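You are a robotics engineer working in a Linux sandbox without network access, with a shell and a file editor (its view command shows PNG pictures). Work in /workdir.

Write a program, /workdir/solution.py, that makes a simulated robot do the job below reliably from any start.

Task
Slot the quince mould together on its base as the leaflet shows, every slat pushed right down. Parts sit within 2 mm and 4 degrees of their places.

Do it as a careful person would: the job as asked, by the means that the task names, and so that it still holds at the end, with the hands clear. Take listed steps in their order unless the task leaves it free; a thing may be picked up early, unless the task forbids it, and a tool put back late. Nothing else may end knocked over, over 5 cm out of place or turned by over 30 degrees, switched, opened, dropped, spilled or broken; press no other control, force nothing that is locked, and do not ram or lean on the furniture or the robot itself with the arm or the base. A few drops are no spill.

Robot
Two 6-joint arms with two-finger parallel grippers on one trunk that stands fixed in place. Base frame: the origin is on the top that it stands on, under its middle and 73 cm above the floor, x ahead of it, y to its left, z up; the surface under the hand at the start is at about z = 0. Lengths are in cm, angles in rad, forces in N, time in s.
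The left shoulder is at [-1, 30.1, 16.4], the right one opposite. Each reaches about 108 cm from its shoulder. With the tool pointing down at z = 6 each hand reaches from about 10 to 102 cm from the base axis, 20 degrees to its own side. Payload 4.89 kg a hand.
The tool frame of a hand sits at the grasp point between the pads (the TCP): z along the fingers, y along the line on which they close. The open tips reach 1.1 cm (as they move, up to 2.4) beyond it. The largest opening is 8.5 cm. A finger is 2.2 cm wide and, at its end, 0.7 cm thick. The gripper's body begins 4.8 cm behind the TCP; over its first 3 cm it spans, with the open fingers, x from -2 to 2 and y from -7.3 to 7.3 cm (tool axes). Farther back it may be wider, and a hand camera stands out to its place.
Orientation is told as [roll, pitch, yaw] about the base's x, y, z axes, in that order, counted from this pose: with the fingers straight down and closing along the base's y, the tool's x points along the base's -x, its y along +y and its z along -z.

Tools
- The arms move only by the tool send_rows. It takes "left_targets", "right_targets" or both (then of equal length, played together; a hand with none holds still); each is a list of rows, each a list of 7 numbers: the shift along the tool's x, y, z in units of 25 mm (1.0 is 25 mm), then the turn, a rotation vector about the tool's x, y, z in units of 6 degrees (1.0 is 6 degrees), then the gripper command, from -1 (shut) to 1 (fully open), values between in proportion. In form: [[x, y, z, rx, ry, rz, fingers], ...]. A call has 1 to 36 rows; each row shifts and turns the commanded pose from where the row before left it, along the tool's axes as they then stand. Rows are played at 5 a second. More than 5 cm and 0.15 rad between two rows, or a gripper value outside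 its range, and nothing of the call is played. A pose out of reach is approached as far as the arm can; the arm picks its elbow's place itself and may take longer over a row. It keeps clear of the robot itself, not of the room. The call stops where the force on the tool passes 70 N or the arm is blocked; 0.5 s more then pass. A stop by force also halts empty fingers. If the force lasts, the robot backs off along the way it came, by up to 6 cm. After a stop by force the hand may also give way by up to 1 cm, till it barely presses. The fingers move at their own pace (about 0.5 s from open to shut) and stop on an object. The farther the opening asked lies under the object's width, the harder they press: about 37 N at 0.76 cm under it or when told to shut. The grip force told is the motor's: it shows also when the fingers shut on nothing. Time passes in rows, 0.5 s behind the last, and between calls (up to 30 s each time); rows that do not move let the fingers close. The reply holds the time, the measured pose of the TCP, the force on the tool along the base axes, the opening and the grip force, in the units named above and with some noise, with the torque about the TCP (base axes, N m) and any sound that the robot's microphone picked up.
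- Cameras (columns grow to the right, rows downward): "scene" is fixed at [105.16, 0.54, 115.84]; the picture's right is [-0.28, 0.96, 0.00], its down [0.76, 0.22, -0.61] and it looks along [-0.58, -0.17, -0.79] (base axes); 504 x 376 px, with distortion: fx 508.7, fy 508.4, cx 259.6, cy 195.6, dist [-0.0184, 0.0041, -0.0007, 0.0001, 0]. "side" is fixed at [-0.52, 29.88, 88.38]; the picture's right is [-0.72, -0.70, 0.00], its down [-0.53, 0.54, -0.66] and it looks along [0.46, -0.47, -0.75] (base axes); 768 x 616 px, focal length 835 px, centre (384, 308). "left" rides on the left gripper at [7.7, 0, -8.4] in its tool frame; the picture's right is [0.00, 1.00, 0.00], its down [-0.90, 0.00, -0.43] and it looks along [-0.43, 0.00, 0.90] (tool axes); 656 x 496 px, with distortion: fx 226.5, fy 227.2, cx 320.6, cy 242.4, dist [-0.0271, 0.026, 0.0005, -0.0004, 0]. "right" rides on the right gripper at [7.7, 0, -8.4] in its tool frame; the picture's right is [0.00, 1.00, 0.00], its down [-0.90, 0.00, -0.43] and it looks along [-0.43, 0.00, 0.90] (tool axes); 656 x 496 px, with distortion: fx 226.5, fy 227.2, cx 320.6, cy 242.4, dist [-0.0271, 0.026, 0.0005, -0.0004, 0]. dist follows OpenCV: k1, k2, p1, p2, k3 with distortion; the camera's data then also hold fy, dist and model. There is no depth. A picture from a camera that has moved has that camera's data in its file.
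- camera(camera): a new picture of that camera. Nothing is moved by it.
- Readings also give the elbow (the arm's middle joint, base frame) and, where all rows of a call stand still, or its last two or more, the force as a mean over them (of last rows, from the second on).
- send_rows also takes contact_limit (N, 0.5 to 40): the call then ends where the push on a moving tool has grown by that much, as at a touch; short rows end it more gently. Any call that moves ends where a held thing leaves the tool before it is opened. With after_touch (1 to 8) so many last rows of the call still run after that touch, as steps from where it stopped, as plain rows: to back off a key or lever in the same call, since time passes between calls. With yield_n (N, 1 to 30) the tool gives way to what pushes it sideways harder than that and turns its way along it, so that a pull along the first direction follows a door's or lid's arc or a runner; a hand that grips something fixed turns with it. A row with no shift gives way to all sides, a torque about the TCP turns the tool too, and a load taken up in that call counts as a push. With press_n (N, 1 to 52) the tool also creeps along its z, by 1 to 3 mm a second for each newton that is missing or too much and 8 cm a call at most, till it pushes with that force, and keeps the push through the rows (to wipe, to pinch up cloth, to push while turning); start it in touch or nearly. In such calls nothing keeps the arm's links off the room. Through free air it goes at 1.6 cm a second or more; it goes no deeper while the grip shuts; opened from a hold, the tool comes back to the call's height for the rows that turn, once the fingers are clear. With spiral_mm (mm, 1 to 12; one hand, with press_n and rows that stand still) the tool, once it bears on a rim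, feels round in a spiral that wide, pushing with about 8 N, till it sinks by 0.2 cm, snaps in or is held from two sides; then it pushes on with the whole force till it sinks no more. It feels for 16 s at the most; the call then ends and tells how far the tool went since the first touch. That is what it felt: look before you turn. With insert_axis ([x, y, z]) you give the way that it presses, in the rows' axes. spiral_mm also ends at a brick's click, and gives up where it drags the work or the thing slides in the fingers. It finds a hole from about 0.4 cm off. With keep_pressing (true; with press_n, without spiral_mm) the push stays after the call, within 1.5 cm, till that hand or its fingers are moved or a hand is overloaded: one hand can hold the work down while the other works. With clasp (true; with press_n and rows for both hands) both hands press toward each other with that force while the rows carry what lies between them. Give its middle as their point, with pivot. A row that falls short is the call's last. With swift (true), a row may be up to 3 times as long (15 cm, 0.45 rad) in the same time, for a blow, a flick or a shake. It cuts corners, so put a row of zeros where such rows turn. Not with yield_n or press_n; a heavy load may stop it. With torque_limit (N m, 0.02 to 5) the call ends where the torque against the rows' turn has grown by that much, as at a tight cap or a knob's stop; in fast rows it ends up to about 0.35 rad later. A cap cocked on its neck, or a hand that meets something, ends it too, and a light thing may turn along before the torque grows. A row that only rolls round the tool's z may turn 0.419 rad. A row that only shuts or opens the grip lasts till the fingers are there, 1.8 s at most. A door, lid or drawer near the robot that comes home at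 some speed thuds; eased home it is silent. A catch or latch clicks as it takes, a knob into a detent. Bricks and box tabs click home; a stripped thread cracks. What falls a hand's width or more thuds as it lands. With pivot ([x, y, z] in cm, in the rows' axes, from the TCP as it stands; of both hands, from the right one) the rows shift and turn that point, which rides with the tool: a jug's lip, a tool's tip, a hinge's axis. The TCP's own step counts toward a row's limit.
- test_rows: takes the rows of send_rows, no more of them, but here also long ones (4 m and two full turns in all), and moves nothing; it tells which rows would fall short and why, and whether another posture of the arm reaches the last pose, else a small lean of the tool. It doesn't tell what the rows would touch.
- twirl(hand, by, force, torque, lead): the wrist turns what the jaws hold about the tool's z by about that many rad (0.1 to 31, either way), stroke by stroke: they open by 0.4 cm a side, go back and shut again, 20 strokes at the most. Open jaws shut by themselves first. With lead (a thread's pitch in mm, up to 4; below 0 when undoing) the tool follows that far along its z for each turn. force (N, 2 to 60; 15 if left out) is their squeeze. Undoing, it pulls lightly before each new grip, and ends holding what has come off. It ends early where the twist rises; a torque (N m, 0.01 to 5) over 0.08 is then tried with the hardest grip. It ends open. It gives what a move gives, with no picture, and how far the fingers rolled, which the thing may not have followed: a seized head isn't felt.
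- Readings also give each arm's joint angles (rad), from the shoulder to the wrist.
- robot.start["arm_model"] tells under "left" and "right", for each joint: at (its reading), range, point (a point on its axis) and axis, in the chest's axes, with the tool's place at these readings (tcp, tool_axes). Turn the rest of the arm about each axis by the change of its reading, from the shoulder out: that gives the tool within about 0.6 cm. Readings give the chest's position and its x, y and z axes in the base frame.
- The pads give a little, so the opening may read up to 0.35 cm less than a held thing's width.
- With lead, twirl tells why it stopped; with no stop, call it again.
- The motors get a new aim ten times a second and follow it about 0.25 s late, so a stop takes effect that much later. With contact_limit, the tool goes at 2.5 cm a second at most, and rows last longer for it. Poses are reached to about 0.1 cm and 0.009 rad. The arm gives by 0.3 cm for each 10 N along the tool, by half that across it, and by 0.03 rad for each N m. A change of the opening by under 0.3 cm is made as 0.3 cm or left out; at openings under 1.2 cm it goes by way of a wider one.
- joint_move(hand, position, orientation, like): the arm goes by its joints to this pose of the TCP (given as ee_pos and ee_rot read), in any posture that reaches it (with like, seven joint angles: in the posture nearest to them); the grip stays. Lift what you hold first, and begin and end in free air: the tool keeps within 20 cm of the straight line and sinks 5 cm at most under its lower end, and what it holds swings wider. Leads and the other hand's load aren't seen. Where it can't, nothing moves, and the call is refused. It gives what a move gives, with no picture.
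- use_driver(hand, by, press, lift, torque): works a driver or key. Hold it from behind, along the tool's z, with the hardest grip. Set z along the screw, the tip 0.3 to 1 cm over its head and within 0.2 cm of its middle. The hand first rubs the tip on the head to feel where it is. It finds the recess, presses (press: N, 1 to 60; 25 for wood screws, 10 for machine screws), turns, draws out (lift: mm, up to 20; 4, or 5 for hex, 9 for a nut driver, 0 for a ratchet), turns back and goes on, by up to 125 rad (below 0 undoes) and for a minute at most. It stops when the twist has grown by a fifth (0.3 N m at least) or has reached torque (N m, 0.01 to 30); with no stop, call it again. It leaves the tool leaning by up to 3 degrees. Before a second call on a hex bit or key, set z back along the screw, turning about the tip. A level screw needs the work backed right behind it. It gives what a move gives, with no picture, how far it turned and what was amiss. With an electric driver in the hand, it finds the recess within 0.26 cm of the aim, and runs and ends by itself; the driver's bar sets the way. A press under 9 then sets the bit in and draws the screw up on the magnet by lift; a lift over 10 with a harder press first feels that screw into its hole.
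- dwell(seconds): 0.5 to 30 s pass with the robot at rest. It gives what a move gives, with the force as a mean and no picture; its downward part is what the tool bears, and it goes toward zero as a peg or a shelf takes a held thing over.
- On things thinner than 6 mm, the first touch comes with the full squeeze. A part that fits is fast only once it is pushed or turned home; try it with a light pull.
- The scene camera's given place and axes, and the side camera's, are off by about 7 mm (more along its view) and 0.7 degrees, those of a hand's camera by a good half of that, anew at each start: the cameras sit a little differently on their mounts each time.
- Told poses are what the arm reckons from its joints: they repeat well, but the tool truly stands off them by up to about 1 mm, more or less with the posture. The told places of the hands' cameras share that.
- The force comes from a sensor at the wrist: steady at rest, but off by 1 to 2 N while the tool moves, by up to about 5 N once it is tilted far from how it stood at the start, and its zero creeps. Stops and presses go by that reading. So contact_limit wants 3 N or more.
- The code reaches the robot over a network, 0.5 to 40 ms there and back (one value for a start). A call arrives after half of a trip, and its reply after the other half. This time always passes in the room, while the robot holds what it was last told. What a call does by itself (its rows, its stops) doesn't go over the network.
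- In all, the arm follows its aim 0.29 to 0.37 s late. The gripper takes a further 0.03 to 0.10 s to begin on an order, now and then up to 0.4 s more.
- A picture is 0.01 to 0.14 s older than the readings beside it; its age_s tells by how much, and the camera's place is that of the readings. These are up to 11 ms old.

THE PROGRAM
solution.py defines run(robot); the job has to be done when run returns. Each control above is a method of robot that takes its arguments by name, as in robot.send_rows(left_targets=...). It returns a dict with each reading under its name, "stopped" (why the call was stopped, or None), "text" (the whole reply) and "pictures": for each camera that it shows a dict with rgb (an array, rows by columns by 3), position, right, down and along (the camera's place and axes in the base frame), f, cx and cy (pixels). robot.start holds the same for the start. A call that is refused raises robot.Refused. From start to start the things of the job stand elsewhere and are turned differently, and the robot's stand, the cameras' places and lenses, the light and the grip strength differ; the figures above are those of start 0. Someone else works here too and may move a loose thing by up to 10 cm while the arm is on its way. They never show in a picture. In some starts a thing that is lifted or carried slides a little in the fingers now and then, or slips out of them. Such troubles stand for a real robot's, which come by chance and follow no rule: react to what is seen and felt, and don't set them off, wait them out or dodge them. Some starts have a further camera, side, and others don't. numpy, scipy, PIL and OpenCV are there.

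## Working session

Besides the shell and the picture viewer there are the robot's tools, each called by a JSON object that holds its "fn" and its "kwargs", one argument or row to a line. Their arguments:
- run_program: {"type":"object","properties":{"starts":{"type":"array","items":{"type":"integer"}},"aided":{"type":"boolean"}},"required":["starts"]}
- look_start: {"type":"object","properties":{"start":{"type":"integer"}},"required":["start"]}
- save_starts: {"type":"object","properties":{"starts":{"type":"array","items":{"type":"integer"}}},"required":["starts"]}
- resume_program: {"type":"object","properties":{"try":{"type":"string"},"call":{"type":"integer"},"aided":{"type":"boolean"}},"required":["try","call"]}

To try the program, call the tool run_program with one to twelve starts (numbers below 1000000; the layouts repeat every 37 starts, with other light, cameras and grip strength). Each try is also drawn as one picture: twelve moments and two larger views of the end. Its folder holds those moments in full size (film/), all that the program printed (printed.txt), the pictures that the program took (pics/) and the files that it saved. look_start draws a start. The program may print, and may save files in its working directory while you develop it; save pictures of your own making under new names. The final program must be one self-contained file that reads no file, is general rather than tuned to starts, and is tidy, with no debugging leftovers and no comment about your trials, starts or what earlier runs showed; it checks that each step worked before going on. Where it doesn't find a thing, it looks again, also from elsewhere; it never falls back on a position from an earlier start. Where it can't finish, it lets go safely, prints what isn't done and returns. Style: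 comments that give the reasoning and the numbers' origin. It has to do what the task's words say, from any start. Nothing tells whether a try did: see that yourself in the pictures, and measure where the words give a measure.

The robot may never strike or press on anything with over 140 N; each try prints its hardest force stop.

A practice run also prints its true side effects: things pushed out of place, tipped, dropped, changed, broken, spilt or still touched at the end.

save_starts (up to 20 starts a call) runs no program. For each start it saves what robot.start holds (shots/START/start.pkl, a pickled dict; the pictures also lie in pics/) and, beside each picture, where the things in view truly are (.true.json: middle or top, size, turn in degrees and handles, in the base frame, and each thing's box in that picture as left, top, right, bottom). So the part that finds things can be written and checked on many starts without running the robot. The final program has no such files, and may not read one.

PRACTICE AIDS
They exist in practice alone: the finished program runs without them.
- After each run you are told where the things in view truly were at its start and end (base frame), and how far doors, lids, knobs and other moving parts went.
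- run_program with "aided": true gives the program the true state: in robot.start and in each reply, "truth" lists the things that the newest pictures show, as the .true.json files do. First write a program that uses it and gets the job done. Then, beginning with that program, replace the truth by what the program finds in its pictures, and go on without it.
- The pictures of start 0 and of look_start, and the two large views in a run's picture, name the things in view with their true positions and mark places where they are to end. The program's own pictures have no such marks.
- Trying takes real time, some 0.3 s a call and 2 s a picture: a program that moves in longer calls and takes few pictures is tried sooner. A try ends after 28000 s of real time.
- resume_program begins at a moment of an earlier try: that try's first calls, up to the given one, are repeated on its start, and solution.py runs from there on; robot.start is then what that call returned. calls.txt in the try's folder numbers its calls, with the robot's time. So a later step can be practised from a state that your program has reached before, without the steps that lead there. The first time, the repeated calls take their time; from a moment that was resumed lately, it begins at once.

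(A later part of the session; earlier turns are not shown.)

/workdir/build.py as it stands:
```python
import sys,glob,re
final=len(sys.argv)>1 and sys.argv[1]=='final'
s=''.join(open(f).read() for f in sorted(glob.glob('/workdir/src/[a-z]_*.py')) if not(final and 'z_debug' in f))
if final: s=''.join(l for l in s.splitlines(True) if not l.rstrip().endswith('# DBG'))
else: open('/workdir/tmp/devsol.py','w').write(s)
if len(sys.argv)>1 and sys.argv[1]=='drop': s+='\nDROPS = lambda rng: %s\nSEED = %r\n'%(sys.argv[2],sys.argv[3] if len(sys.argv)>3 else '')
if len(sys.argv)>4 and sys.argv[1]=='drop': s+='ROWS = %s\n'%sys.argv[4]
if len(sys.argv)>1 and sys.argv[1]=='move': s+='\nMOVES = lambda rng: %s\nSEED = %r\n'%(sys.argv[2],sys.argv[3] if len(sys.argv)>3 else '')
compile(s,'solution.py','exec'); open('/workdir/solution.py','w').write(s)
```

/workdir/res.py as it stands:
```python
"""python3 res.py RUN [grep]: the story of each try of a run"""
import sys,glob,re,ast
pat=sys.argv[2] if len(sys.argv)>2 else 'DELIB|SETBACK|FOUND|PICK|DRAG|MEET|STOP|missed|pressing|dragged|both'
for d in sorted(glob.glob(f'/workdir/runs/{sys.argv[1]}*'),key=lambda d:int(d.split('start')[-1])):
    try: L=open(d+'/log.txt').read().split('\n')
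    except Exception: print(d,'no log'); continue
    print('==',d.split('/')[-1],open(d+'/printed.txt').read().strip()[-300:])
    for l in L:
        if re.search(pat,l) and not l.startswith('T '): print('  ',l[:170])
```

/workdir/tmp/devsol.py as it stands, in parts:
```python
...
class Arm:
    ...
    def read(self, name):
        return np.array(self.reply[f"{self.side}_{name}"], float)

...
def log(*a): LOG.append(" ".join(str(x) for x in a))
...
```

{"fn": "run_program", "kwargs": {
  "starts": [61,62,63,64,65,66,67,68,69,70,71,72]
}}

```text
start 61: the program ran to its end; ended at 451 s after 283 calls; force stops 0; side effects: none; picture: runs/033_start61/film.png
truly, at the start (base frame, cm): mould base middle [27.9, -8.2, 1.3], turned 38.0 degrees; side rail middle [32.6, 21.2, 3.4], turned 0.0 degrees; middle rail middle [32.6, 16.4, 3.4], turned 0.0 degrees; side rail middle [32.6, 11.6, 3.4], turned 0.0 degrees; end slat middle [33.1, -29.6, 3.1], turned -5.0 degrees; thin slat middle [32.7, -34.3, 3.1], turned -5.0 degrees; thin slat middle [32.2, -39.1, 3.1], turned -5.0 degrees; end slat middle [31.7, -43.9, 3.1], turned -5.0 degrees; mould leaflet middle [55.5, -10.0, 13.3], turned -90.0 degrees; rail holder middle [32.6, 16.4, 0.9], turned -90.0 degrees; spinner lid middle [105.0, 3.2, 15.7], turned to -0.0 degrees (shut 0.0, open 100.0)
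truly, at the end (base frame, cm): mould base middle [27.9, -8.2, 1.3], turned 38.0 degrees; side rail middle [24.4, -3.8, 4.5], turned 38.0 degrees; middle rail middle [27.9, -8.2, 4.5], turned 38.0 degrees; side rail middle [31.4, -12.6, 4.5], turned 38.0 degrees; end slat middle [20.6, -13.9, 4.9], turned -52.0 degrees; thin slat middle [25.4, -10.1, 4.9], turned -52.0 degrees; thin slat middle [30.3, -6.3, 4.9], turned -52.0 degrees; end slat middle [35.2, -2.4, 4.9], turned -52.0 degrees; slat holder middle [32.4, -36.8, 0.9], turned -96.0 degrees
truly, parts that move: spinner lid turns from 0 (shut) to 100 (open) degrees: -0 at the start, -0 to -0 on the way, -0 at the end

start 62: the program ran to its end; ended at 329 s after 217 calls; force stops 0; side effects: none; picture: runs/033_start62/film.png
truly, at the start (base frame, cm): mould base middle [31.1, -8.3, 1.3], turned 105.0 degrees; side rail middle [32.6, 21.2, 3.4], turned 0.0 degrees; middle rail middle [32.6, 16.4, 3.4], turned 0.0 degrees; side rail middle [32.6, 11.6, 3.4], turned 0.0 degrees; end slat middle [33.1, -27.8, 3.1], turned -4.0 degrees; thin slat middle [32.8, -32.6, 3.1], turned -4.0 degrees; thin slat middle [32.5, -37.4, 3.1], turned -4.0 degrees; end slat middle [32.2, -42.2, 3.1], turned -4.0 degrees; mould leaflet middle [55.5, -10.0, 13.3], turned -90.0 degrees; rail holder middle [32.6, 16.4, 0.9], turned -90.0 degrees
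truly, at the end (base frame, cm): mould base middle [31.1, -8.3, 1.3], turned 105.0 degrees; side rail middle [36.5, -6.8, 4.5], turned -75.0 degrees; middle rail middle [31.1, -8.3, 4.5], turned -75.0 degrees; side rail middle [25.7, -9.7, 4.5], turned -75.0 degrees; end slat middle [28.7, 0.7, 4.9], turned 15.0 degrees; thin slat middle [30.3, -5.3, 4.9], turned 15.0 degrees; thin slat middle [32.0, -11.2, 4.9], turned 15.0 degrees; end slat middle [33.6, -17.2, 4.9], turned 15.0 degrees; slat holder middle [32.6, -35.0, 0.9], turned -94.0 degrees

start 63: the program ran to its end; ended at 390 s after 256 calls; force stops 0; side effects: none; picture: runs/033_start63/film.png
truly, at the start (base frame, cm): mould base middle [28.8, -6.5, 1.3], turned -13.0 degrees; side rail middle [32.6, 21.2, 3.4], turned 0.0 degrees; middle rail middle [32.6, 16.4, 3.4], turned 0.0 degrees; side rail middle [32.6, 11.6, 3.4], turned 0.0 degrees; end slat middle [34.0, -27.3, 3.1], turned 3.0 degrees; thin slat middle [34.3, -32.1, 3.1], turned 3.0 degrees; thin slat middle [34.5, -36.9, 3.1], turned 3.0 degrees; end slat middle [34.8, -41.7, 3.1], turned 3.0 degrees; mould leaflet middle [55.5, -11.5, 13.3], turned -90.0 degrees; rail holder middle [32.6, 16.4, 0.9], turned -90.0 degrees
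truly, at the end (base frame, cm): mould base middle [28.6, -6.5, 1.3], turned -13.0 degrees; side rail middle [30.0, -1.1, 4.5], turned -13.0 degrees; middle rail middle [28.7, -6.5, 4.5], turned -13.0 degrees; side rail middle [27.4, -12.0, 4.5], turned -13.0 degrees; end slat middle [19.6, -4.4, 4.9], turned 77.0 degrees; thin slat middle [25.6, -5.8, 4.9], turned 76.0 degrees; thin slat middle [31.6, -7.3, 4.9], turned 77.0 degrees; end slat middle [37.8, -8.7, 4.9], turned 77.0 degrees; slat holder middle [34.4, -34.5, 0.9], turned -87.0 degrees

start 64: the program ran to its end; ended at 339 s after 224 calls; force stops 0; side effects: none; picture: runs/033_start64/film.png
truly, at the start (base frame, cm): mould base middle [31.7, -10.2, 1.3], turned -102.0 degrees; side rail middle [32.6, 21.2, 3.4], turned 0.0 degrees; middle rail middle [32.6, 16.4, 3.4], turned 0.0 degrees; side rail middle [32.6, 11.6, 3.4], turned 0.0 degrees; end slat middle [33.9, -29.0, 3.1], turned -3.0 degrees; thin slat middle [33.7, -33.8, 3.1], turned -3.0 degrees; thin slat middle [33.5, -38.6, 3.1], turned -3.0 degrees; end slat middle [33.3, -43.4, 3.1], turned -3.0 degrees; mould leaflet middle [56.2, -10.1, 13.3], turned -89.0 degrees; slat holder middle [33.6, -36.2, 0.9], turned -93.0 degrees; rail holder middle [32.6, 16.4, 0.9], turned -90.0 degrees
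truly, at the end (base frame, cm): mould base middle [31.7, -10.2, 1.3], turned -102.0 degrees; side rail middle [26.2, -9.1, 4.5], turned 78.0 degrees; middle rail middle [31.7, -10.3, 4.5], turned 78.0 degrees; side rail middle [37.1, -11.4, 4.5], turned 78.0 degrees; end slat middle [29.7, -19.4, 4.9], turned -12.0 degrees; thin slat middle [31.0, -13.3, 4.9], turned -12.0 degrees; thin slat middle [32.2, -7.3, 4.9], turned -12.0 degrees; end slat middle [33.5, -1.2, 4.9], turned -12.0 degrees; slat holder middle [33.6, -36.2, 0.9], turned -93.0 degrees

start 65: the program ran to its end; ended at 339 s after 231 calls; force stops 0; side effects: none; picture: runs/033_start65/film.png
truly, at the start (base frame, cm): mould base middle [32.4, -11.5, 1.3], turned -82.0 degrees; side rail middle [32.6, 21.2, 3.4], turned 0.0 degrees; middle rail middle [32.6, 16.4, 3.4], turned 0.0 degrees; side rail middle [32.6, 11.6, 3.4], turned 0.0 degrees; end slat middle [34.0, -29.8, 3.1], turned 0.0 degrees; thin slat middle [34.0, -34.6, 3.1], turned 0.0 degrees; thin slat middle [34.0, -39.4, 3.1], turned 0.0 degrees; end slat middle [34.0, -44.2, 3.1], turned 0.0 degrees; mould leaflet middle [56.6, -7.9, 13.3], turned -90.0 degrees; rail holder middle [32.6, 16.4, 0.9], turned -90.0 degrees; slat holder middle [34.0, -37.0, 0.9], turned -90.0 degrees
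truly, at the end (base frame, cm): mould base middle [32.4, -11.4, 1.3], turned -82.0 degrees; side rail middle [37.9, -10.6, 4.5], turned -82.0 degrees; middle rail middle [32.4, -11.4, 4.5], turned -82.0 degrees; side rail middle [26.8, -12.1, 4.5], turned -82.0 degrees; end slat middle [31.2, -2.1, 4.9], turned 8.0 degrees; thin slat middle [32.0, -8.3, 4.9], turned 8.0 degrees; thin slat middle [32.8, -14.4, 4.9], turned 8.0 degrees; end slat middle [33.6, -20.6, 4.9], turned 8.0 degrees; slat holder middle [34.0, -37.0, 0.9], turned -90.0 degrees

start 66: the program ran to its end; ended at 364 s after 241 calls; force stops 0; side effects: none; picture: runs/033_start66/film.png
truly, at the start (base frame, cm): mould base middle [35.5, -9.2, 1.3], turned -90.0 degrees; side rail middle [32.6, 21.2, 3.4], turned 0.0 degrees; middle rail middle [32.6, 16.4, 3.4], turned 0.0 degrees; side rail middle [32.6, 11.6, 3.4], turned 0.0 degrees; end slat middle [32.3, -29.9, 3.1], turned -3.0 degrees; thin slat middle [32.0, -34.7, 3.1], turned -3.0 degrees; thin slat middle [31.7, -39.5, 3.1], turned -3.0 degrees; end slat middle [31.4, -44.3, 3.1], turned -3.0 degrees; mould leaflet middle [55.5, -10.0, 13.3], turned -90.0 degrees; slat holder middle [31.8, -37.1, 0.9], turned -93.0 degrees; rail holder middle [32.6, 16.4, 0.9], turned -90.0 degrees
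truly, at the end (base frame, cm): mould base middle [35.5, -9.2, 1.3], turned -90.0 degrees; side rail middle [41.1, -9.3, 4.5], turned 90.0 degrees; middle rail middle [35.5, -9.3, 4.5], turned 90.0 degrees; side rail middle [29.9, -9.3, 4.5], turned 90.0 degrees; end slat middle [35.5, 0.0, 4.9], turned 0.0 degrees; thin slat middle [35.5, -6.2, 4.9], turned 0.0 degrees; thin slat middle [35.5, -12.4, 4.9], turned 0.0 degrees; end slat middle [35.5, -18.6, 4.9], turned 0.0 degrees; slat holder middle [31.8, -37.1, 0.9], turned -93.0 degrees

start 67: the program ran to its end; ended at 366 s after 236 calls; force stops 0; side effects: none; picture: runs/033_start67/film.png
truly, at the start (base frame, cm): mould base middle [29.4, -8.0, 1.3], turned 17.0 degrees; side rail middle [32.6, 21.2, 3.4], turned 0.0 degrees; middle rail middle [32.6, 16.4, 3.4], turned 0.0 degrees; side rail middle [32.6, 11.6, 3.4], turned 0.0 degrees; end slat middle [34.1, -29.9, 3.1], turned -13.0 degrees; thin slat middle [33.1, -34.6, 3.1], turned -13.0 degrees; thin slat middle [32.0, -39.3, 3.1], turned -13.0 degrees; end slat middle [31.0, -43.9, 3.1], turned -13.0 degrees; mould leaflet middle [55.5, -10.0, 13.3], turned -90.0 degrees; slat holder middle [32.5, -36.9, 0.9], turned -103.0 degrees; rail holder middle [32.6, 16.4, 0.9], turned -90.0 degrees
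truly, at the end (base frame, cm): mould base middle [29.4, -8.0, 1.3], turned 17.0 degrees; side rail middle [27.7, -2.7, 4.5], turned 17.0 degrees; middle rail middle [29.3, -8.0, 4.5], turned 17.0 degrees; side rail middle [31.0, -13.4, 4.5], turned 17.0 degrees; end slat middle [20.4, -10.8, 4.9], turned -73.0 degrees; thin slat middle [26.4, -8.9, 4.9], turned -73.0 degrees; thin slat middle [32.3, -7.1, 4.9], turned -73.0 degrees; end slat middle [38.2, -5.3, 4.9], turned -73.0 degrees; slat holder middle [32.6, -36.9, 0.9], turned -103.0 degrees

start 68: the program ran to its end; ended at 327 s after 217 calls; force stops 0; side effects: none; picture: runs/033_start68/film.png
truly, at the start (base frame, cm): mould base middle [32.7, -9.7, 1.3], turned -103.0 degrees; side rail middle [32.6, 21.2, 3.4], turned 0.0 degrees; middle rail middle [32.6, 16.4, 3.4], turned 0.0 degrees; side rail middle [32.6, 11.6, 3.4], turned 0.0 degrees; end slat middle [32.2, -29.2, 3.1], turned 1.0 degrees; thin slat middle [32.4, -34.0, 3.1], turned 1.0 degrees; thin slat middle [32.5, -38.8, 3.1], turned 1.0 degrees; end slat middle [32.6, -43.6, 3.1], turned 1.0 degrees; mould leaflet middle [55.8, -8.1, 13.3], turned -91.0 degrees; slat holder middle [32.4, -36.4, 0.9], turned -89.0 degrees; rail holder middle [32.6, 16.4, 0.9], turned -90.0 degrees
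truly, at the end (base frame, cm): mould base middle [32.7, -9.8, 1.3], turned -103.0 degrees; side rail middle [27.2, -8.6, 4.5], turned 77.0 degrees; middle rail middle [32.7, -9.9, 4.5], turned 77.0 degrees; side rail middle [38.1, -11.2, 4.5], turned 77.0 degrees; end slat middle [30.6, -19.0, 4.9], turned -13.0 degrees; thin slat middle [32.0, -12.9, 4.9], turned -13.0 degrees; thin slat middle [33.4, -6.9, 4.9], turned -13.0 degrees; end slat middle [34.8, -0.8, 4.9], turned -13.0 degrees; slat holder middle [32.4, -36.3, 0.9], turned -88.0 degrees

start 69: the program ran to its end; ended at 324 s after 214 calls; force stops 0; side effects: none; picture: runs/033_start69/film.png
truly, at the start (base frame, cm): mould base middle [28.4, -10.9, 1.3], turned 40.0 degrees; side rail middle [32.6, 21.2, 3.4], turned 0.0 degrees; middle rail middle [32.6, 16.4, 3.4], turned 0.0 degrees; side rail middle [32.6, 11.6, 3.4], turned 0.0 degrees; end slat middle [34.0, -29.8, 3.1], turned 0.0 degrees; thin slat middle [34.0, -34.6, 3.1], turned 0.0 degrees; thin slat middle [34.0, -39.4, 3.1], turned 0.0 degrees; end slat middle [34.0, -44.2, 3.1], turned 0.0 degrees; mould leaflet middle [56.3, -10.2, 13.3], turned -90.0 degrees; slat holder middle [34.0, -37.0, 0.9], turned -90.0 degrees; rail holder middle [32.6, 16.4, 0.9], turned -90.0 degrees
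truly, at the end (base frame, cm): mould base middle [28.4, -10.9, 1.3], turned 40.0 degrees; side rail middle [24.8, -6.7, 4.5], turned 40.0 degrees; middle rail middle [28.4, -10.9, 4.5], turned 40.0 degrees; side rail middle [32.0, -15.2, 4.5], turned 40.0 degrees; end slat middle [21.2, -16.9, 4.9], turned -50.0 degrees; thin slat middle [26.0, -13.0, 4.9], turned -50.0 degrees; thin slat middle [30.7, -8.9, 4.9], turned -50.0 degrees; end slat middle [35.5, -4.9, 4.9], turned -50.0 degrees; slat holder middle [34.0, -37.0, 0.9], turned -90.0 degrees

start 70: the program ran to its end; ended at 363 s after 242 calls; force stops 0; side effects: none; picture: runs/033_start70/film.png
truly, at the start (base frame, cm): mould base middle [35.0, -9.1, 1.3], turned -86.0 degrees; side rail middle [32.6, 21.2, 3.4], turned 0.0 degrees; middle rail middle [32.6, 16.4, 3.4], turned 0.0 degrees; side rail middle [32.6, 11.6, 3.4], turned 0.0 degrees; end slat middle [33.9, -27.9, 3.1], turned -7.0 degrees; thin slat middle [33.3, -32.6, 3.1], turned -7.0 degrees; thin slat middle [32.8, -37.4, 3.1], turned -7.0 degrees; end slat middle [32.3, -42.2, 3.1], turned -7.0 degrees; mould leaflet middle [55.9, -10.9, 13.3], turned -90.0 degrees; rail holder middle [32.6, 16.4, 0.9], turned -90.0 degrees; slat holder middle [33.1, -35.0, 0.9], turned -97.0 degrees
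truly, at the end (base frame, cm): mould base middle [35.0, -9.0, 1.3], turned -86.0 degrees; side rail middle [40.6, -8.6, 4.5], turned -86.0 degrees; middle rail middle [34.9, -9.0, 4.5], turned -86.0 degrees; side rail middle [29.4, -9.4, 4.5], turned -86.0 degrees; end slat middle [34.3, 0.3, 4.9], turned 4.0 degrees; thin slat middle [34.8, -5.9, 4.9], turned 4.0 degrees; thin slat middle [35.1, -12.0, 4.9], turned 4.0 degrees; end slat middle [35.6, -18.2, 4.9], turned 4.0 degrees; slat holder middle [33.1, -35.0, 0.9], turned -97.0 degrees

start 71: the program ran to its end; ended at 319 s after 214 calls; force stops 0; side effects: none; picture: runs/033_start71/film.png
truly, at the start (base frame, cm): mould base middle [34.9, -10.8, 1.3], turned -94.0 degrees; side rail middle [32.6, 21.2, 3.4], turned 0.0 degrees; middle rail middle [32.6, 16.4, 3.4], turned 0.0 degrees; side rail middle [32.6, 11.6, 3.4], turned 0.0 degrees; end slat middle [32.6, -29.2, 3.1], turned -5.0 degrees; thin slat middle [32.1, -34.0, 3.1], turned -5.0 degrees; thin slat middle [31.7, -38.8, 3.1], turned -5.0 degrees; end slat middle [31.2, -43.6, 3.1], turned -5.0 degrees; mould leaflet middle [56.6, -5.2, 13.3], turned -90.0 degrees; slat holder middle [31.9, -36.4, 0.9], turned -95.0 degrees; rail holder middle [32.6, 16.4, 0.9], turned -90.0 degrees
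truly, at the end (base frame, cm): mould base middle [34.9, -10.8, 1.3], turned -94.0 degrees; side rail middle [29.3, -10.5, 4.5], turned 87.0 degrees; middle rail middle [34.9, -10.9, 4.5], turned 86.0 degrees; side rail middle [40.5, -11.2, 4.5], turned 86.0 degrees; end slat middle [34.3, -20.1, 4.9], turned -4.0 degrees; thin slat middle [34.7, -13.9, 4.9], turned -4.0 degrees; thin slat middle [35.1, -7.8, 4.9], turned -3.0 degrees; end slat middle [35.5, -1.6, 4.9], turned -4.0 degrees; slat holder middle [31.9, -36.4, 0.9], turned -95.0 degrees

start 72: the program ran to its end; ended at 326 s after 226 calls; force stops 0; side effects: none; picture: runs/033_start72/film.png
truly, at the start (base frame, cm): mould base middle [29.5, -11.4, 1.3], turned -85.0 degrees; side rail middle [26.1, 20.3, 3.4], turned 6.0 degrees; middle rail middle [26.6, 15.6, 3.4], turned 6.0 degrees; side rail middle [27.2, 10.8, 3.4], turned 6.0 degrees; end slat middle [29.0, -29.8, 3.1], turned 0.0 degrees; thin slat middle [29.0, -34.6, 3.1], turned 0.0 degrees; thin slat middle [29.0, -39.4, 3.1], turned 0.0 degrees; end slat middle [29.0, -44.2, 3.1], turned 0.0 degrees; mould leaflet middle [50.5, -10.0, 13.3], turned -90.0 degrees; rail holder middle [26.6, 15.6, 0.9], turned -84.0 degrees; slat holder middle [29.0, -37.0, 0.9], turned -90.0 degrees
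truly, at the end (base frame, cm): mould base middle [29.5, -11.4, 1.3], turned -85.0 degrees; side rail middle [35.1, -10.9, 4.5], turned -85.0 degrees; middle rail middle [29.6, -11.3, 4.5], turned -85.0 degrees; side rail middle [24.0, -11.8, 4.5], turned -85.0 degrees; end slat middle [28.9, -2.1, 4.9], turned 5.0 degrees; thin slat middle [29.3, -8.3, 4.9], turned 5.0 degrees; thin slat middle [29.8, -14.4, 4.9], turned 4.0 degrees; end slat middle [30.3, -20.6, 4.9], turned 5.0 degrees; slat holder middle [29.0, -37.0, 0.9], turned -90.0 degrees
```

```bash
cd /workdir; python3 res.py 033 "SETBACK|FOUND|PICK|DRAG|MEET|STOP|missed|FEEL|STRAI" | cut -c1-170 | head -70; cat runs/033_start*/printed.txt | head
```

```text
== 033_start61 
   FEEL middle rail 16 was (-0.06 -0.01 0.63 | -0.2 -0.2 -0.1) level (-0.06 -0.01 0.49 | -0.2 -0.0 -0.1) [0.3 0.2 1.2]
   STOP 141.7 stopped in row 6 (left hand): the held thing left the tool; the commanded pose is now the measured one
   SETBACK Setback('the second side rail slipped out of the fingers')
   FOUND second side rail [30, 31, 32, 33, 34, 35] (31.37 18.48 4.41 | 0.4 0.0 4.5) 0.111
   PICK left roll 0 (0.00 0.00 -0.66 | 0.0 0.0 0.0) at (31.37 18.47 6.35 | 0.4 0.0 4.5) 2.8 -0.08
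   FEEL second side rail 44 was (-0.06 0.02 0.70 | 0.0 -0.0 -0.1) level (-0.06 0.02 0.66 | 0.2 0.1 -0.1) [0.6 0.4 1.4]
   FEEL second end slat 73 was (-2.24 0.03 0.48 | 0.2 -0.3 -0.2) level (-2.24 0.03 0.39 | 0.1 -0.7 -0.2) [0.2 0.2 0.5]
== 033_start62 
== 033_start63 
   SETBACK Setback("the middle rail met the groove's rim with its far end")
   FEEL middle rail 18 was (-0.04 0.01 0.71 | 0.0 0.2 -0.4) level (-0.04 0.01 0.70 | 0.1 0.1 -0.4) [0.5 0.5 3.1]
   FEEL middle rail 21 was (0.01 0.04 0.67 | 0.1 0.0 -0.4) level (0.01 0.04 0.20 | 0.3 0.0 -0.4) [0.1 0.4 0.8]
   FEEL first side rail 30 was (0.10 0.01 0.79 | 0.3 0.1 -0.2) level (0.10 0.01 0.34 | 0.4 0.1 -0.2) [0.  0.2 0.5]
   FEEL second side rail 38 was (0.05 0.03 0.65 | -0.0 -0.1 -0.4) level (0.05 0.03 0.16 | -0.0 -0.1 -0.4) [ 0.3 -0.6  0.9]
== 033_start64 
== 033_start65 
   FEEL second thin slat 46 was (-2.28 0.03 0.54 | -0.2 -0.1 -0.3) level (-2.28 0.03 0.47 | -0.1 -0.5 -0.3) [ 0.  -0.4  1. ]
== 033_start66 
   SETBACK Setback("the second side rail met the groove's rim with its far end")
   FEEL second side rail 34 was (-0.05 0.03 0.59 | -0.2 0.1 0.0) level (-0.05 0.03 0.59 | -0.2 -0.0 0.0) [ 0.3 -0.5  0.4]
== 033_start67 
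   FEEL second thin slat 43 was (-2.48 0.00 0.46 | 0.1 -0.0 -0.2) level (-2.48 0.00 0.48 | 0.2 -0.2 -0.2) [-0.5 -0.1  0.5]
   FEEL second thin slat 45 was (-2.48 0.01 0.45 | 0.2 -0.1 -0.1) level (-2.48 0.01 0.57 | 0.2 -0.1 -0.1) [-0.1  0.7 -0.6]
   FEEL first end slat 54 was (-2.43 0.03 0.48 | -0.1 0.1 0.1) level (-2.43 0.03 0.45 | 0.1 0.2 0.1) [0.4 0.5 0.1]
== 033_start68 
== 033_start69 
== 033_start70 
   FEEL first end slat 56 was (-2.35 -0.00 0.38 | 0.3 0.1 -0.1) level (-2.35 -0.00 0.41 | 0.3 0.1 -0.1) [ 0.6 -0.7  2. ]
== 033_start71 
== 033_start72 
```

```bash
cd /workdir && grep -B16 -A2 "SETBACK" runs/033_start63/log.txt | cut -c1-150; echo; grep -B12 -A1 "SETBACK" runs/033_start66/log.txt | cut -c1-150; python3 - <<'E'
import glob,re,numpy as np
F=[];A=[]
for f in glob.glob('/workdir/runs/033*/log.txt'):
    L=open(f).read().split('\n'); g=[]
    for l in L:
        if l.startswith('  load'): g.append([float(x) for x in re.findall(r'-?\d+\.\d*',l)])
        elif g: 
            if len(g)>2: F.append((g[0][2],len(g)-2,g[-2][3],g[-1][2]))
            g=[]
F=np.array(F); print(np.sort(F[:,0]),F[:,1],np.sort(F[:,2]),np.sort(F[:,3]),sep='\n')
E
```

```text
 spot 11 rail holder (32.64 16.27 1.69 | -0.0 -0.1 -0.1) 0.95 745
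 spot 12 rail holder (32.61 16.35 1.78 | -0.2 -0.2 -0.1) 0.73 463
 spot 12 rail holder (32.61 16.35 1.78 | -0.2 -0.2 -0.1) 0.73 464
 spot 13 rail holder (32.58 16.40 1.84 | -0.0 -0.1 -0.1) 0.77 261
 spot 13 rail holder (32.58 16.40 1.84 | -0.0 -0.1 -0.1) 0.77 261
 part 13 (-0.01 -0.01 0.06 | 0.0 -0.2 -0.2) 0.76 104
 grasp 14 (-0.05 0.01 0.70 | 0.0 0.1 -0.2) 0.71 w 0.59
 grasp 15 (-0.05 0.01 0.71 | 0.0 0.1 -0.3) 0.62 w 0.59
 spot 15 base (28.81 -6.60 2.59 | 0.0 -0.0 -13.4) 0.95 698
 err [0.223 0.053 6.544] [ 0.002  0.005 -0.006]
 grasp 16 (-0.04 0.02 0.71 | 0.0 0.1 -0.2) 0.55 w 0.59
 spot 16 base (28.81 -6.56 2.58 | -0.0 -0.1 -13.3) 0.92 497
 err [-0.063 -0.001 -0.021] [ 0.002  0.005 -0.005]
  load [0.5 1.9 0.6] 0.0
  load [ 2.8  1.3 -0.1] 2.4
  load [2.7 4.1 3.3] 1.7
SETBACK Setback("the middle rail met the groove's rim with its far end")
 grasp 17 (-0.04 0.01 0.71 | 0.0 0.2 -0.4) 0.59 w 0.59
 spot 17 base (28.77 -6.59 2.58 | 0.0 0.0 -13.4) 0.99 708

 spot 30 base (35.51 -9.26 2.59 | 0.1 -0.1 -90.2) 0.97 295
 err [ 0.303 -0.05   6.399] [-0.001  0.004  0.001]
 grasp 31 (-0.05 0.03 0.59 | -0.2 0.1 0.1) 0.73 w 1.0
 spot 31 base (35.51 -9.22 2.60 | 0.1 -0.1 -90.3) 0.98 158
 err [-0.024 -0.044  0.079] [-0.001  0.004  0.001]
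 grasp 32 (-0.05 0.03 0.59 | -0.2 0.1 0.1) 0.72 w 1.0
 spot 32 base (35.49 -9.23 2.62 | 0.1 -0.1 -90.3) 1.0 159
 err [ 0.079 -0.016  0.024] [-0.001  0.005  0.001]
  load [-0.3  0.4  1.1] 0.4
  load [-0.3  0.7  0.4] 0.7
  load [0.2 4.7 2.2] 4.7
  load [0.3 5.4 2.6] 5.4
SETBACK Setback("the second side rail met the groove's rim with its far end")
 grasp 33 (-0.05 0.03 0.59 | -0.2 0.1 0.0) 0.71 w 1.0
[-0.7 -0.7 -0.6 -0.5 -0.5 -0.4 -0.4 -0.3 -0.3 -0.3 -0.3 -0.2 -0.2 -0.1
 -0.1 -0.1  0.   0.   0.   0.1  0.1  0.1  0.1  0.1  0.1  0.2  0.2  0.2
  0.4  0.4  0.4  0.5  0.6  0.6  0.6  0.7  1.   1.1]
[1. 1. 1. 1. 2. 1. 2. 1. 1. 1. 2. 1. 1. 1. 1. 2. 1. 1. 1. 2. 1. 1. 1. 1.
 1. 1. 1. 2. 1. 1. 1. 1. 2. 1. 1. 1. 1. 1.]
[1.3 1.3 1.4 1.5 1.6 2.1 2.1 2.4 2.4 2.5 2.7 2.7 2.8 2.8 2.8 2.9 2.9 2.9
 2.9 3.  3.  3.  3.1 3.2 3.2 3.2 3.4 3.4 3.8 3.9 4.  4.  4.6 4.7 4.8 5.6
 6.3 6.5]
[-1.2 -0.7 -0.6 -0.5 -0.5 -0.2 -0.1  0.   0.1  0.1  0.2  0.3  0.3  0.3
  0.4  0.5  0.5  0.6  0.6  0.7  0.7  0.8  0.8  0.9  0.9  1.   1.1  1.1
  1.3  1.3  1.4  1.5  1.6  1.6  1.8  1.8  2.6  3.3]
```

```bash
cd /workdir && python3 build.py drop "rng.sample(range(7),2)" c7a "(3,7)"
```

```text
(no output)
```

{"fn": "run_program", "kwargs": {
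  "starts": [73,74,75,76,77,78,79,80,81,82,83,84],
  "aided": true
}}

```text
start 73: the program ran to its end; ended at 643 s after 343 calls; force stops 0; side effects: none; picture: runs/034_start73/film.png
truly, at the start (base frame, cm): mould base middle [26.6, -11.7, 1.3], turned -154.0 degrees; side rail middle [32.0, 21.1, 3.4], turned 0.0 degrees; middle rail middle [32.0, 16.3, 3.4], turned 0.0 degrees; side rail middle [32.1, 11.5, 3.4], turned 0.0 degrees; end slat middle [34.0, -29.8, 3.1], turned 0.0 degrees; thin slat middle [34.0, -34.6, 3.1], turned 0.0 degrees; thin slat middle [34.0, -39.4, 3.1], turned 0.0 degrees; end slat middle [34.0, -44.2, 3.1], turned 0.0 degrees; mould leaflet middle [55.5, -10.0, 13.3], turned -90.0 degrees; slat holder middle [34.0, -37.0, 0.9], turned -90.0 degrees; rail holder middle [32.0, 16.3, 0.9], turned -90.0 degrees
truly, at the end (base frame, cm): mould base middle [26.5, -11.7, 1.3], turned -154.0 degrees; side rail middle [24.0, -6.7, 4.5], turned 26.0 degrees; middle rail middle [26.5, -11.7, 4.5], turned 26.0 degrees; side rail middle [29.0, -16.7, 4.5], turned 26.0 degrees; end slat middle [18.1, -15.8, 4.9], turned -64.0 degrees; thin slat middle [23.7, -13.1, 4.9], turned -64.0 degrees; thin slat middle [29.3, -10.4, 4.9], turned -64.0 degrees; end slat middle [34.8, -7.6, 4.9], turned -64.0 degrees; slat holder middle [34.0, -37.1, 0.9], turned -90.0 degrees

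start 74: the program ran to its end; ended at 830 s after 412 calls; force stops 0; side effects: none; picture: runs/034_start74/film.png
truly, at the start (base frame, cm): mould base middle [35.1, -8.9, 1.3], turned -87.0 degrees; side rail middle [32.6, 21.2, 3.4], turned 0.0 degrees; middle rail middle [32.6, 16.4, 3.4], turned 0.0 degrees; side rail middle [32.6, 11.6, 3.4], turned 0.0 degrees; end slat middle [34.3, -29.6, 3.1], turned 0.0 degrees; thin slat middle [34.4, -34.4, 3.1], turned 0.0 degrees; thin slat middle [34.4, -39.2, 3.1], turned 0.0 degrees; end slat middle [34.4, -44.0, 3.1], turned 0.0 degrees; mould leaflet middle [55.5, -10.0, 13.3], turned -90.0 degrees; slat holder middle [34.4, -36.8, 0.9], turned -90.0 degrees; rail holder middle [32.6, 16.4, 0.9], turned -90.0 degrees
truly, at the end (base frame, cm): mould base middle [34.6, -9.1, 1.3], turned -89.0 degrees; side rail middle [40.2, -9.0, 4.5], turned -89.0 degrees; middle rail middle [34.6, -9.0, 4.5], turned -89.0 degrees; side rail middle [28.4, -9.1, 4.6], turned -89.0 degrees; end slat middle [34.3, -29.6, 3.1], turned 0.0 degrees; thin slat middle [30.0, -24.8, 0.3], turned 1.0 degrees; thin slat middle [34.4, -39.2, 3.1], turned 0.0 degrees; end slat middle [34.4, -44.0, 3.1], turned 0.0 degrees; slat holder middle [34.4, -36.8, 0.9], turned -90.0 degrees
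Not done: the first thin slat lies where no hand can get at it. Not in place: first thin slat, second thin slat, first end slat, second end slat.

start 75: the program ran to its end; ended at 696 s after 364 calls; force stops 0; side effects: none; picture: runs/034_start75/film.png
truly, at the start (base frame, cm): mould base middle [34.0, -6.6, 1.3], turned -82.0 degrees; side rail middle [32.6, 21.2, 3.4], turned 0.0 degrees; middle rail middle [32.6, 16.4, 3.4], turned 0.0 degrees; side rail middle [32.6, 11.6, 3.4], turned 0.0 degrees; end slat middle [32.4, -28.1, 3.1], turned 11.0 degrees; thin slat middle [33.3, -32.8, 3.1], turned 11.0 degrees; thin slat middle [34.2, -37.5, 3.1], turned 11.0 degrees; end slat middle [35.1, -42.3, 3.1], turned 11.0 degrees; mould leaflet middle [56.2, -12.1, 13.3], turned -91.0 degrees; slat holder middle [33.8, -35.2, 0.9], turned -79.0 degrees; rail holder middle [32.6, 16.4, 0.9], turned -90.0 degrees
truly, at the end (base frame, cm): mould base middle [34.0, -6.6, 1.3], turned -82.0 degrees; side rail middle [39.5, -5.7, 4.5], turned -82.0 degrees; middle rail middle [33.9, -6.5, 4.5], turned -82.0 degrees; side rail middle [28.4, -7.3, 4.5], turned -82.0 degrees; end slat middle [25.7, -29.3, 3.1], turned 20.0 degrees; thin slat middle [26.6, -31.9, 2.1], turned 20.0 degrees; thin slat middle [29.2, -38.3, 3.1], turned 20.0 degrees; end slat middle [30.8, -42.8, 3.1], turned 20.0 degrees; slat holder middle [28.3, -36.0, 0.9], turned -70.0 degrees; mould leaflet middle [56.2, -12.1, 13.3], turned -91.0 degrees
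Not done: the left arm was held up. Not in place: first thin slat, second thin slat, first end slat, second end slat.

start 76: the program ran to its end; ended at 2378 s after 1043 calls; force stops 0; side effects: none; picture: runs/034_start76/film.png
truly, at the start (base frame, cm): mould base middle [34.3, -6.3, 1.3], turned -89.0 degrees; side rail middle [32.6, 21.2, 3.4], turned 0.0 degrees; middle rail middle [32.6, 16.4, 3.4], turned 0.0 degrees; side rail middle [32.6, 11.6, 3.4], turned 0.0 degrees; end slat middle [33.4, -27.7, 3.1], turned -10.0 degrees; thin slat middle [32.6, -32.4, 3.1], turned -10.0 degrees; thin slat middle [31.8, -37.2, 3.1], turned -10.0 degrees; end slat middle [31.0, -41.9, 3.1], turned -10.0 degrees; mould leaflet middle [55.7, -9.3, 13.3], turned -90.0 degrees; rail holder middle [32.6, 16.4, 0.9], turned -90.0 degrees
truly, at the end (base frame, cm): mould base middle [34.3, -6.3, 1.3], turned -89.0 degrees; side rail middle [39.9, -6.2, 4.5], turned -89.0 degrees; middle rail middle [34.3, -6.2, 4.5], turned -89.0 degrees; side rail middle [28.7, -6.3, 4.5], turned -89.0 degrees; end slat middle [34.1, 3.1, 4.9], turned 1.0 degrees; thin slat middle [34.3, -3.1, 4.9], turned 1.0 degrees; thin slat middle [34.3, -9.3, 4.9], turned 1.0 degrees; end slat middle [34.4, -15.6, 4.9], turned 1.0 degrees; slat holder middle [32.2, -34.8, 0.9], turned -100.0 degrees

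start 77: the program ran to its end; ended at 554 s after 296 calls; force stops 0; side effects: none; picture: runs/034_start77/film.png
truly, at the start (base frame, cm): mould base middle [33.7, -8.5, 1.3], turned 69.0 degrees; side rail middle [37.1, 21.4, 3.4], turned 2.0 degrees; middle rail middle [37.2, 16.6, 3.4], turned 2.0 degrees; side rail middle [37.4, 11.8, 3.4], turned 2.0 degrees; end slat middle [37.1, -28.6, 3.1], turned 3.0 degrees; thin slat middle [37.4, -33.3, 3.1], turned 3.0 degrees; thin slat middle [37.6, -38.1, 3.1], turned 3.0 degrees; end slat middle [37.9, -42.9, 3.1], turned 3.0 degrees; mould leaflet middle [61.4, -8.5, 13.3], turned -89.0 degrees; slat holder middle [37.5, -35.7, 0.9], turned -87.0 degrees; rail holder middle [37.2, 16.6, 0.9], turned -88.0 degrees
truly, at the end (base frame, cm): mould base middle [33.7, -8.6, 1.3], turned 69.0 degrees; side rail middle [28.5, -6.6, 4.5], turned 69.0 degrees; middle rail middle [33.7, -8.7, 4.5], turned 69.0 degrees; side rail middle [38.9, -10.7, 4.5], turned 69.0 degrees; end slat middle [34.8, -28.9, 3.1], turned 10.0 degrees; thin slat middle [26.2, -26.3, 1.2], turned 10.0 degrees; thin slat middle [36.5, -38.4, 3.1], turned 10.0 degrees; end slat middle [37.3, -43.1, 3.1], turned 10.0 degrees; slat holder middle [36.1, -36.0, 0.9], turned -80.0 degrees
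Not done: the first thin slat lies where no hand can get at it. Not in place: first thin slat, second thin slat, first end slat, second end slat.

start 78: the program ran to its end; ended at 646 s after 325 calls; force stops 0; side effects: none; picture: runs/034_start78/film.png
truly, at the start (base frame, cm): mould base middle [28.5, -5.3, 1.3], turned -17.0 degrees; side rail middle [32.6, 21.2, 3.4], turned 0.0 degrees; middle rail middle [32.6, 16.4, 3.4], turned 0.0 degrees; side rail middle [32.6, 11.6, 3.4], turned 0.0 degrees; end slat middle [34.7, -29.0, 3.1], turned 3.0 degrees; thin slat middle [35.0, -33.8, 3.1], turned 3.0 degrees; thin slat middle [35.2, -38.6, 3.1], turned 3.0 degrees; end slat middle [35.5, -43.4, 3.1], turned 3.0 degrees; mould leaflet middle [55.9, -12.0, 13.3], turned -89.0 degrees; slat holder middle [35.1, -36.2, 0.9], turned -87.0 degrees; rail holder middle [32.6, 16.4, 0.9], turned -90.0 degrees
truly, at the end (base frame, cm): mould base middle [28.5, -5.3, 1.3], turned -17.0 degrees; side rail middle [30.1, 0.0, 4.5], turned -17.0 degrees; middle rail middle [28.5, -5.3, 4.5], turned -17.0 degrees; side rail middle [26.9, -10.7, 4.5], turned -17.0 degrees; end slat middle [19.5, -2.6, 4.9], turned 73.0 degrees; thin slat middle [25.5, -4.5, 4.9], turned 73.0 degrees; thin slat middle [31.5, -6.2, 4.9], turned 73.0 degrees; end slat middle [37.4, -8.0, 4.9], turned 73.0 degrees; slat holder middle [35.1, -36.2, 0.9], turned -87.0 degrees

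start 79: the program did not end by itself; ended at 159 s after 97 calls; force stops 0; side effects: none; picture: runs/034_start79/film.png
truly, at the start (base frame, cm): mould base middle [34.2, -10.3, 1.3], turned -104.0 degrees; side rail middle [37.6, 21.2, 3.4], turned 0.0 degrees; middle rail middle [37.6, 16.4, 3.4], turned 0.0 degrees; side rail middle [37.6, 11.6, 3.4], turned 0.0 degrees; end slat middle [38.7, -30.2, 3.1], turned -2.0 degrees; thin slat middle [38.5, -35.0, 3.1], turned -2.0 degrees; thin slat middle [38.3, -39.8, 3.1], turned -2.0 degrees; end slat middle [38.1, -44.6, 3.1], turned -2.0 degrees; mould leaflet middle [60.5, -10.0, 13.3], turned -90.0 degrees; rail holder middle [37.6, 16.4, 0.9], turned -90.0 degrees; slat holder middle [38.4, -37.4, 0.9], turned -92.0 degrees
truly, at the end (base frame, cm): mould base middle [34.2, -10.3, 1.3], turned -104.0 degrees; side rail middle [37.7, 21.5, 3.4], turned -1.0 degrees; middle rail middle [32.8, 7.0, 0.3], turned -1.0 degrees; side rail middle [37.6, 11.9, 3.4], turned -1.0 degrees; end slat middle [38.7, -30.2, 3.1], turned -2.0 degrees; thin slat middle [38.5, -35.0, 3.1], turned -2.0 degrees; thin slat middle [38.3, -39.8, 3.1], turned -2.0 degrees; end slat middle [38.1, -44.6, 3.1], turned -2.0 degrees; rail holder middle [37.6, 16.7, 0.9], turned -91.0 degrees; slat holder middle [38.4, -37.4, 0.9], turned -92.0 degrees; mould leaflet middle [60.5, -10.0, 13.3], turned -90.0 degrees

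start 80: the program ran to its end; ended at 624 s after 333 calls; force stops 0; side effects: none; picture: runs/034_start80/film.png
truly, at the start (base frame, cm): mould base middle [27.8, -9.1, 1.3], turned -124.0 degrees; side rail middle [32.6, 21.2, 3.4], turned 0.0 degrees; middle rail middle [32.6, 16.4, 3.4], turned 0.0 degrees; side rail middle [32.6, 11.6, 3.4], turned 0.0 degrees; end slat middle [32.7, -29.1, 3.1], turned -1.0 degrees; thin slat middle [32.6, -33.9, 3.1], turned -1.0 degrees; thin slat middle [32.5, -38.7, 3.1], turned -1.0 degrees; end slat middle [32.4, -43.5, 3.1], turned -1.0 degrees; mould leaflet middle [55.5, -20.7, 13.3], turned -89.0 degrees; rail holder middle [32.6, 16.4, 0.9], turned -90.0 degrees; slat holder middle [32.6, -36.3, 0.9], turned -91.0 degrees
truly, at the end (base frame, cm): mould base middle [27.8, -9.1, 1.3], turned -124.0 degrees; side rail middle [23.2, -6.0, 4.5], turned 56.0 degrees; middle rail middle [27.8, -9.2, 4.5], turned 56.0 degrees; side rail middle [32.4, -12.3, 4.5], turned 56.0 degrees; end slat middle [22.6, -16.9, 4.9], turned -34.0 degrees; thin slat middle [26.1, -11.7, 4.9], turned -34.0 degrees; thin slat middle [29.5, -6.6, 4.9], turned -34.0 degrees; end slat middle [33.1, -1.5, 4.9], turned -35.0 degrees; slat holder middle [32.6, -36.2, 0.9], turned -91.0 degrees; mould leaflet middle [55.5, -20.7, 13.3], turned -89.0 degrees

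start 81: the program ran to its end; ended at 669 s after 339 calls; force stops 0; side effects: none; picture: runs/034_start81/film.png
truly, at the start (base frame, cm): mould base middle [33.4, -7.2, 1.3], turned -98.0 degrees; side rail middle [32.6, 21.2, 3.4], turned 0.0 degrees; middle rail middle [32.6, 16.4, 3.4], turned 0.0 degrees; side rail middle [32.6, 11.6, 3.4], turned 0.0 degrees; end slat middle [34.5, -29.5, 3.1], turned 4.0 degrees; thin slat middle [34.8, -34.3, 3.1], turned 4.0 degrees; thin slat middle [35.2, -39.1, 3.1], turned 4.0 degrees; end slat middle [35.5, -43.8, 3.1], turned 4.0 degrees; mould leaflet middle [56.3, -8.7, 13.3], turned -91.0 degrees; slat holder middle [35.0, -36.7, 0.9], turned -86.0 degrees; rail holder middle [32.6, 16.4, 0.9], turned -90.0 degrees
truly, at the end (base frame, cm): mould base middle [33.4, -7.3, 1.3], turned -98.0 degrees; side rail middle [27.9, -6.6, 4.5], turned 82.0 degrees; middle rail middle [33.5, -7.3, 4.5], turned 82.0 degrees; side rail middle [39.0, -8.0, 4.5], turned 82.0 degrees; end slat middle [32.2, -16.5, 4.9], turned -8.0 degrees; thin slat middle [33.0, -10.4, 4.9], turned -8.0 degrees; thin slat middle [33.9, -4.3, 4.9], turned -7.0 degrees; end slat middle [34.6, 1.9, 4.9], turned -7.0 degrees; slat holder middle [35.0, -36.7, 0.9], turned -86.0 degrees

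start 82: the program ran to its end; ended at 913 s after 443 calls; force stops 0; side effects: none; picture: runs/034_start82/film.png
truly, at the start (base frame, cm): mould base middle [24.2, -9.1, 1.3], turned -127.0 degrees; side rail middle [27.3, 21.1, 3.4], turned 1.0 degrees; middle rail middle [27.3, 16.3, 3.4], turned 1.0 degrees; side rail middle [27.4, 11.5, 3.4], turned 1.0 degrees; end slat middle [27.6, -29.1, 3.1], turned -2.0 degrees; thin slat middle [27.5, -33.9, 3.1], turned -2.0 degrees; thin slat middle [27.3, -38.7, 3.1], turned -2.0 degrees; end slat middle [27.2, -43.5, 3.1], turned -2.0 degrees; mould leaflet middle [51.4, -9.9, 13.3], turned -91.0 degrees; slat holder middle [27.4, -36.3, 0.9], turned -92.0 degrees; rail holder middle [27.3, 16.3, 0.9], turned -89.0 degrees
truly, at the end (base frame, cm): mould base middle [24.0, -9.0, 1.3], turned -128.0 degrees; side rail middle [19.6, -5.6, 4.5], turned 52.0 degrees; middle rail middle [24.0, -9.0, 4.5], turned 52.0 degrees; side rail middle [28.5, -12.5, 4.5], turned 52.0 degrees; end slat middle [18.3, -16.4, 4.9], turned -38.0 degrees; thin slat middle [22.1, -11.5, 4.9], turned -38.0 degrees; thin slat middle [25.9, -6.6, 4.9], turned 142.0 degrees; end slat middle [29.7, -1.7, 4.9], turned -38.0 degrees; slat holder middle [27.4, -36.4, 0.9], turned -92.0 degrees

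start 83: the program ran to its end; ended at 644 s after 322 calls; force stops 0; side effects: none; picture: runs/034_start83/film.png
truly, at the start (base frame, cm): mould base middle [37.0, -7.6, 1.3], turned -107.0 degrees; side rail middle [37.6, 21.2, 3.4], turned 0.0 degrees; middle rail middle [37.6, 16.4, 3.4], turned 0.0 degrees; side rail middle [37.6, 11.6, 3.4], turned 0.0 degrees; end slat middle [38.8, -29.9, 3.1], turned 0.0 degrees; thin slat middle [38.8, -34.7, 3.1], turned 0.0 degrees; thin slat middle [38.9, -39.5, 3.1], turned 0.0 degrees; end slat middle [38.9, -44.3, 3.1], turned 0.0 degrees; mould leaflet middle [61.4, -10.0, 13.3], turned -91.0 degrees; slat holder middle [38.8, -37.1, 0.9], turned -90.0 degrees; rail holder middle [37.6, 16.4, 0.9], turned -90.0 degrees
truly, at the end (base frame, cm): mould base middle [37.0, -7.6, 1.3], turned -107.0 degrees; side rail middle [31.6, -6.1, 4.5], turned 73.0 degrees; middle rail middle [37.0, -7.7, 4.5], turned 73.0 degrees; side rail middle [42.3, -9.3, 4.5], turned 73.0 degrees; end slat middle [34.2, -16.6, 4.9], turned -17.0 degrees; thin slat middle [36.1, -10.6, 4.9], turned -16.0 degrees; thin slat middle [37.9, -4.7, 4.9], turned -17.0 degrees; end slat middle [39.7, 1.2, 4.9], turned -17.0 degrees; slat holder middle [38.8, -37.0, 0.9], turned -90.0 degrees

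start 84: the program ran to its end; ended at 634 s after 332 calls; force stops 0; side effects: none; picture: runs/034_start84/film.png
truly, at the start (base frame, cm): mould base middle [22.9, -11.6, 1.3], turned -91.0 degrees; side rail middle [22.6, 21.2, 3.4], turned 0.0 degrees; middle rail middle [22.6, 16.4, 3.4], turned 0.0 degrees; side rail middle [22.6, 11.6, 3.4], turned 0.0 degrees; end slat middle [24.0, -29.8, 3.1], turned 0.0 degrees; thin slat middle [24.0, -34.6, 3.1], turned 0.0 degrees; thin slat middle [24.0, -39.4, 3.1], turned 0.0 degrees; end slat middle [24.0, -44.2, 3.1], turned 0.0 degrees; mould leaflet middle [46.1, -13.7, 13.3], turned -91.0 degrees; rail holder middle [22.6, 16.4, 0.9], turned -90.0 degrees; spinner lid middle [95.0, 3.2, 15.7], turned to -0.0 degrees (shut 0.0, open 100.0)
truly, at the end (base frame, cm): mould base middle [22.9, -11.6, 1.3], turned -91.0 degrees; side rail middle [28.5, -11.8, 4.5], turned 89.0 degrees; middle rail middle [22.9, -11.7, 4.5], turned 89.0 degrees; side rail middle [17.3, -11.6, 4.5], turned 89.0 degrees; end slat middle [23.0, -2.3, 4.9], turned -1.0 degrees; thin slat middle [22.9, -8.6, 4.9], turned -1.0 degrees; thin slat middle [22.8, -14.8, 4.9], turned -1.0 degrees; end slat middle [22.7, -21.0, 4.9], turned -1.0 degrees; slat holder middle [24.0, -37.0, 0.9], turned -90.0 degrees; mould leaflet middle [46.1, -13.7, 13.3], turned -91.0 degrees
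truly, parts that move: spinner lid turns from 0 (shut) to 100 (open) degrees: -0 at the start, -0 to -0 on the way, -0 at the end
```

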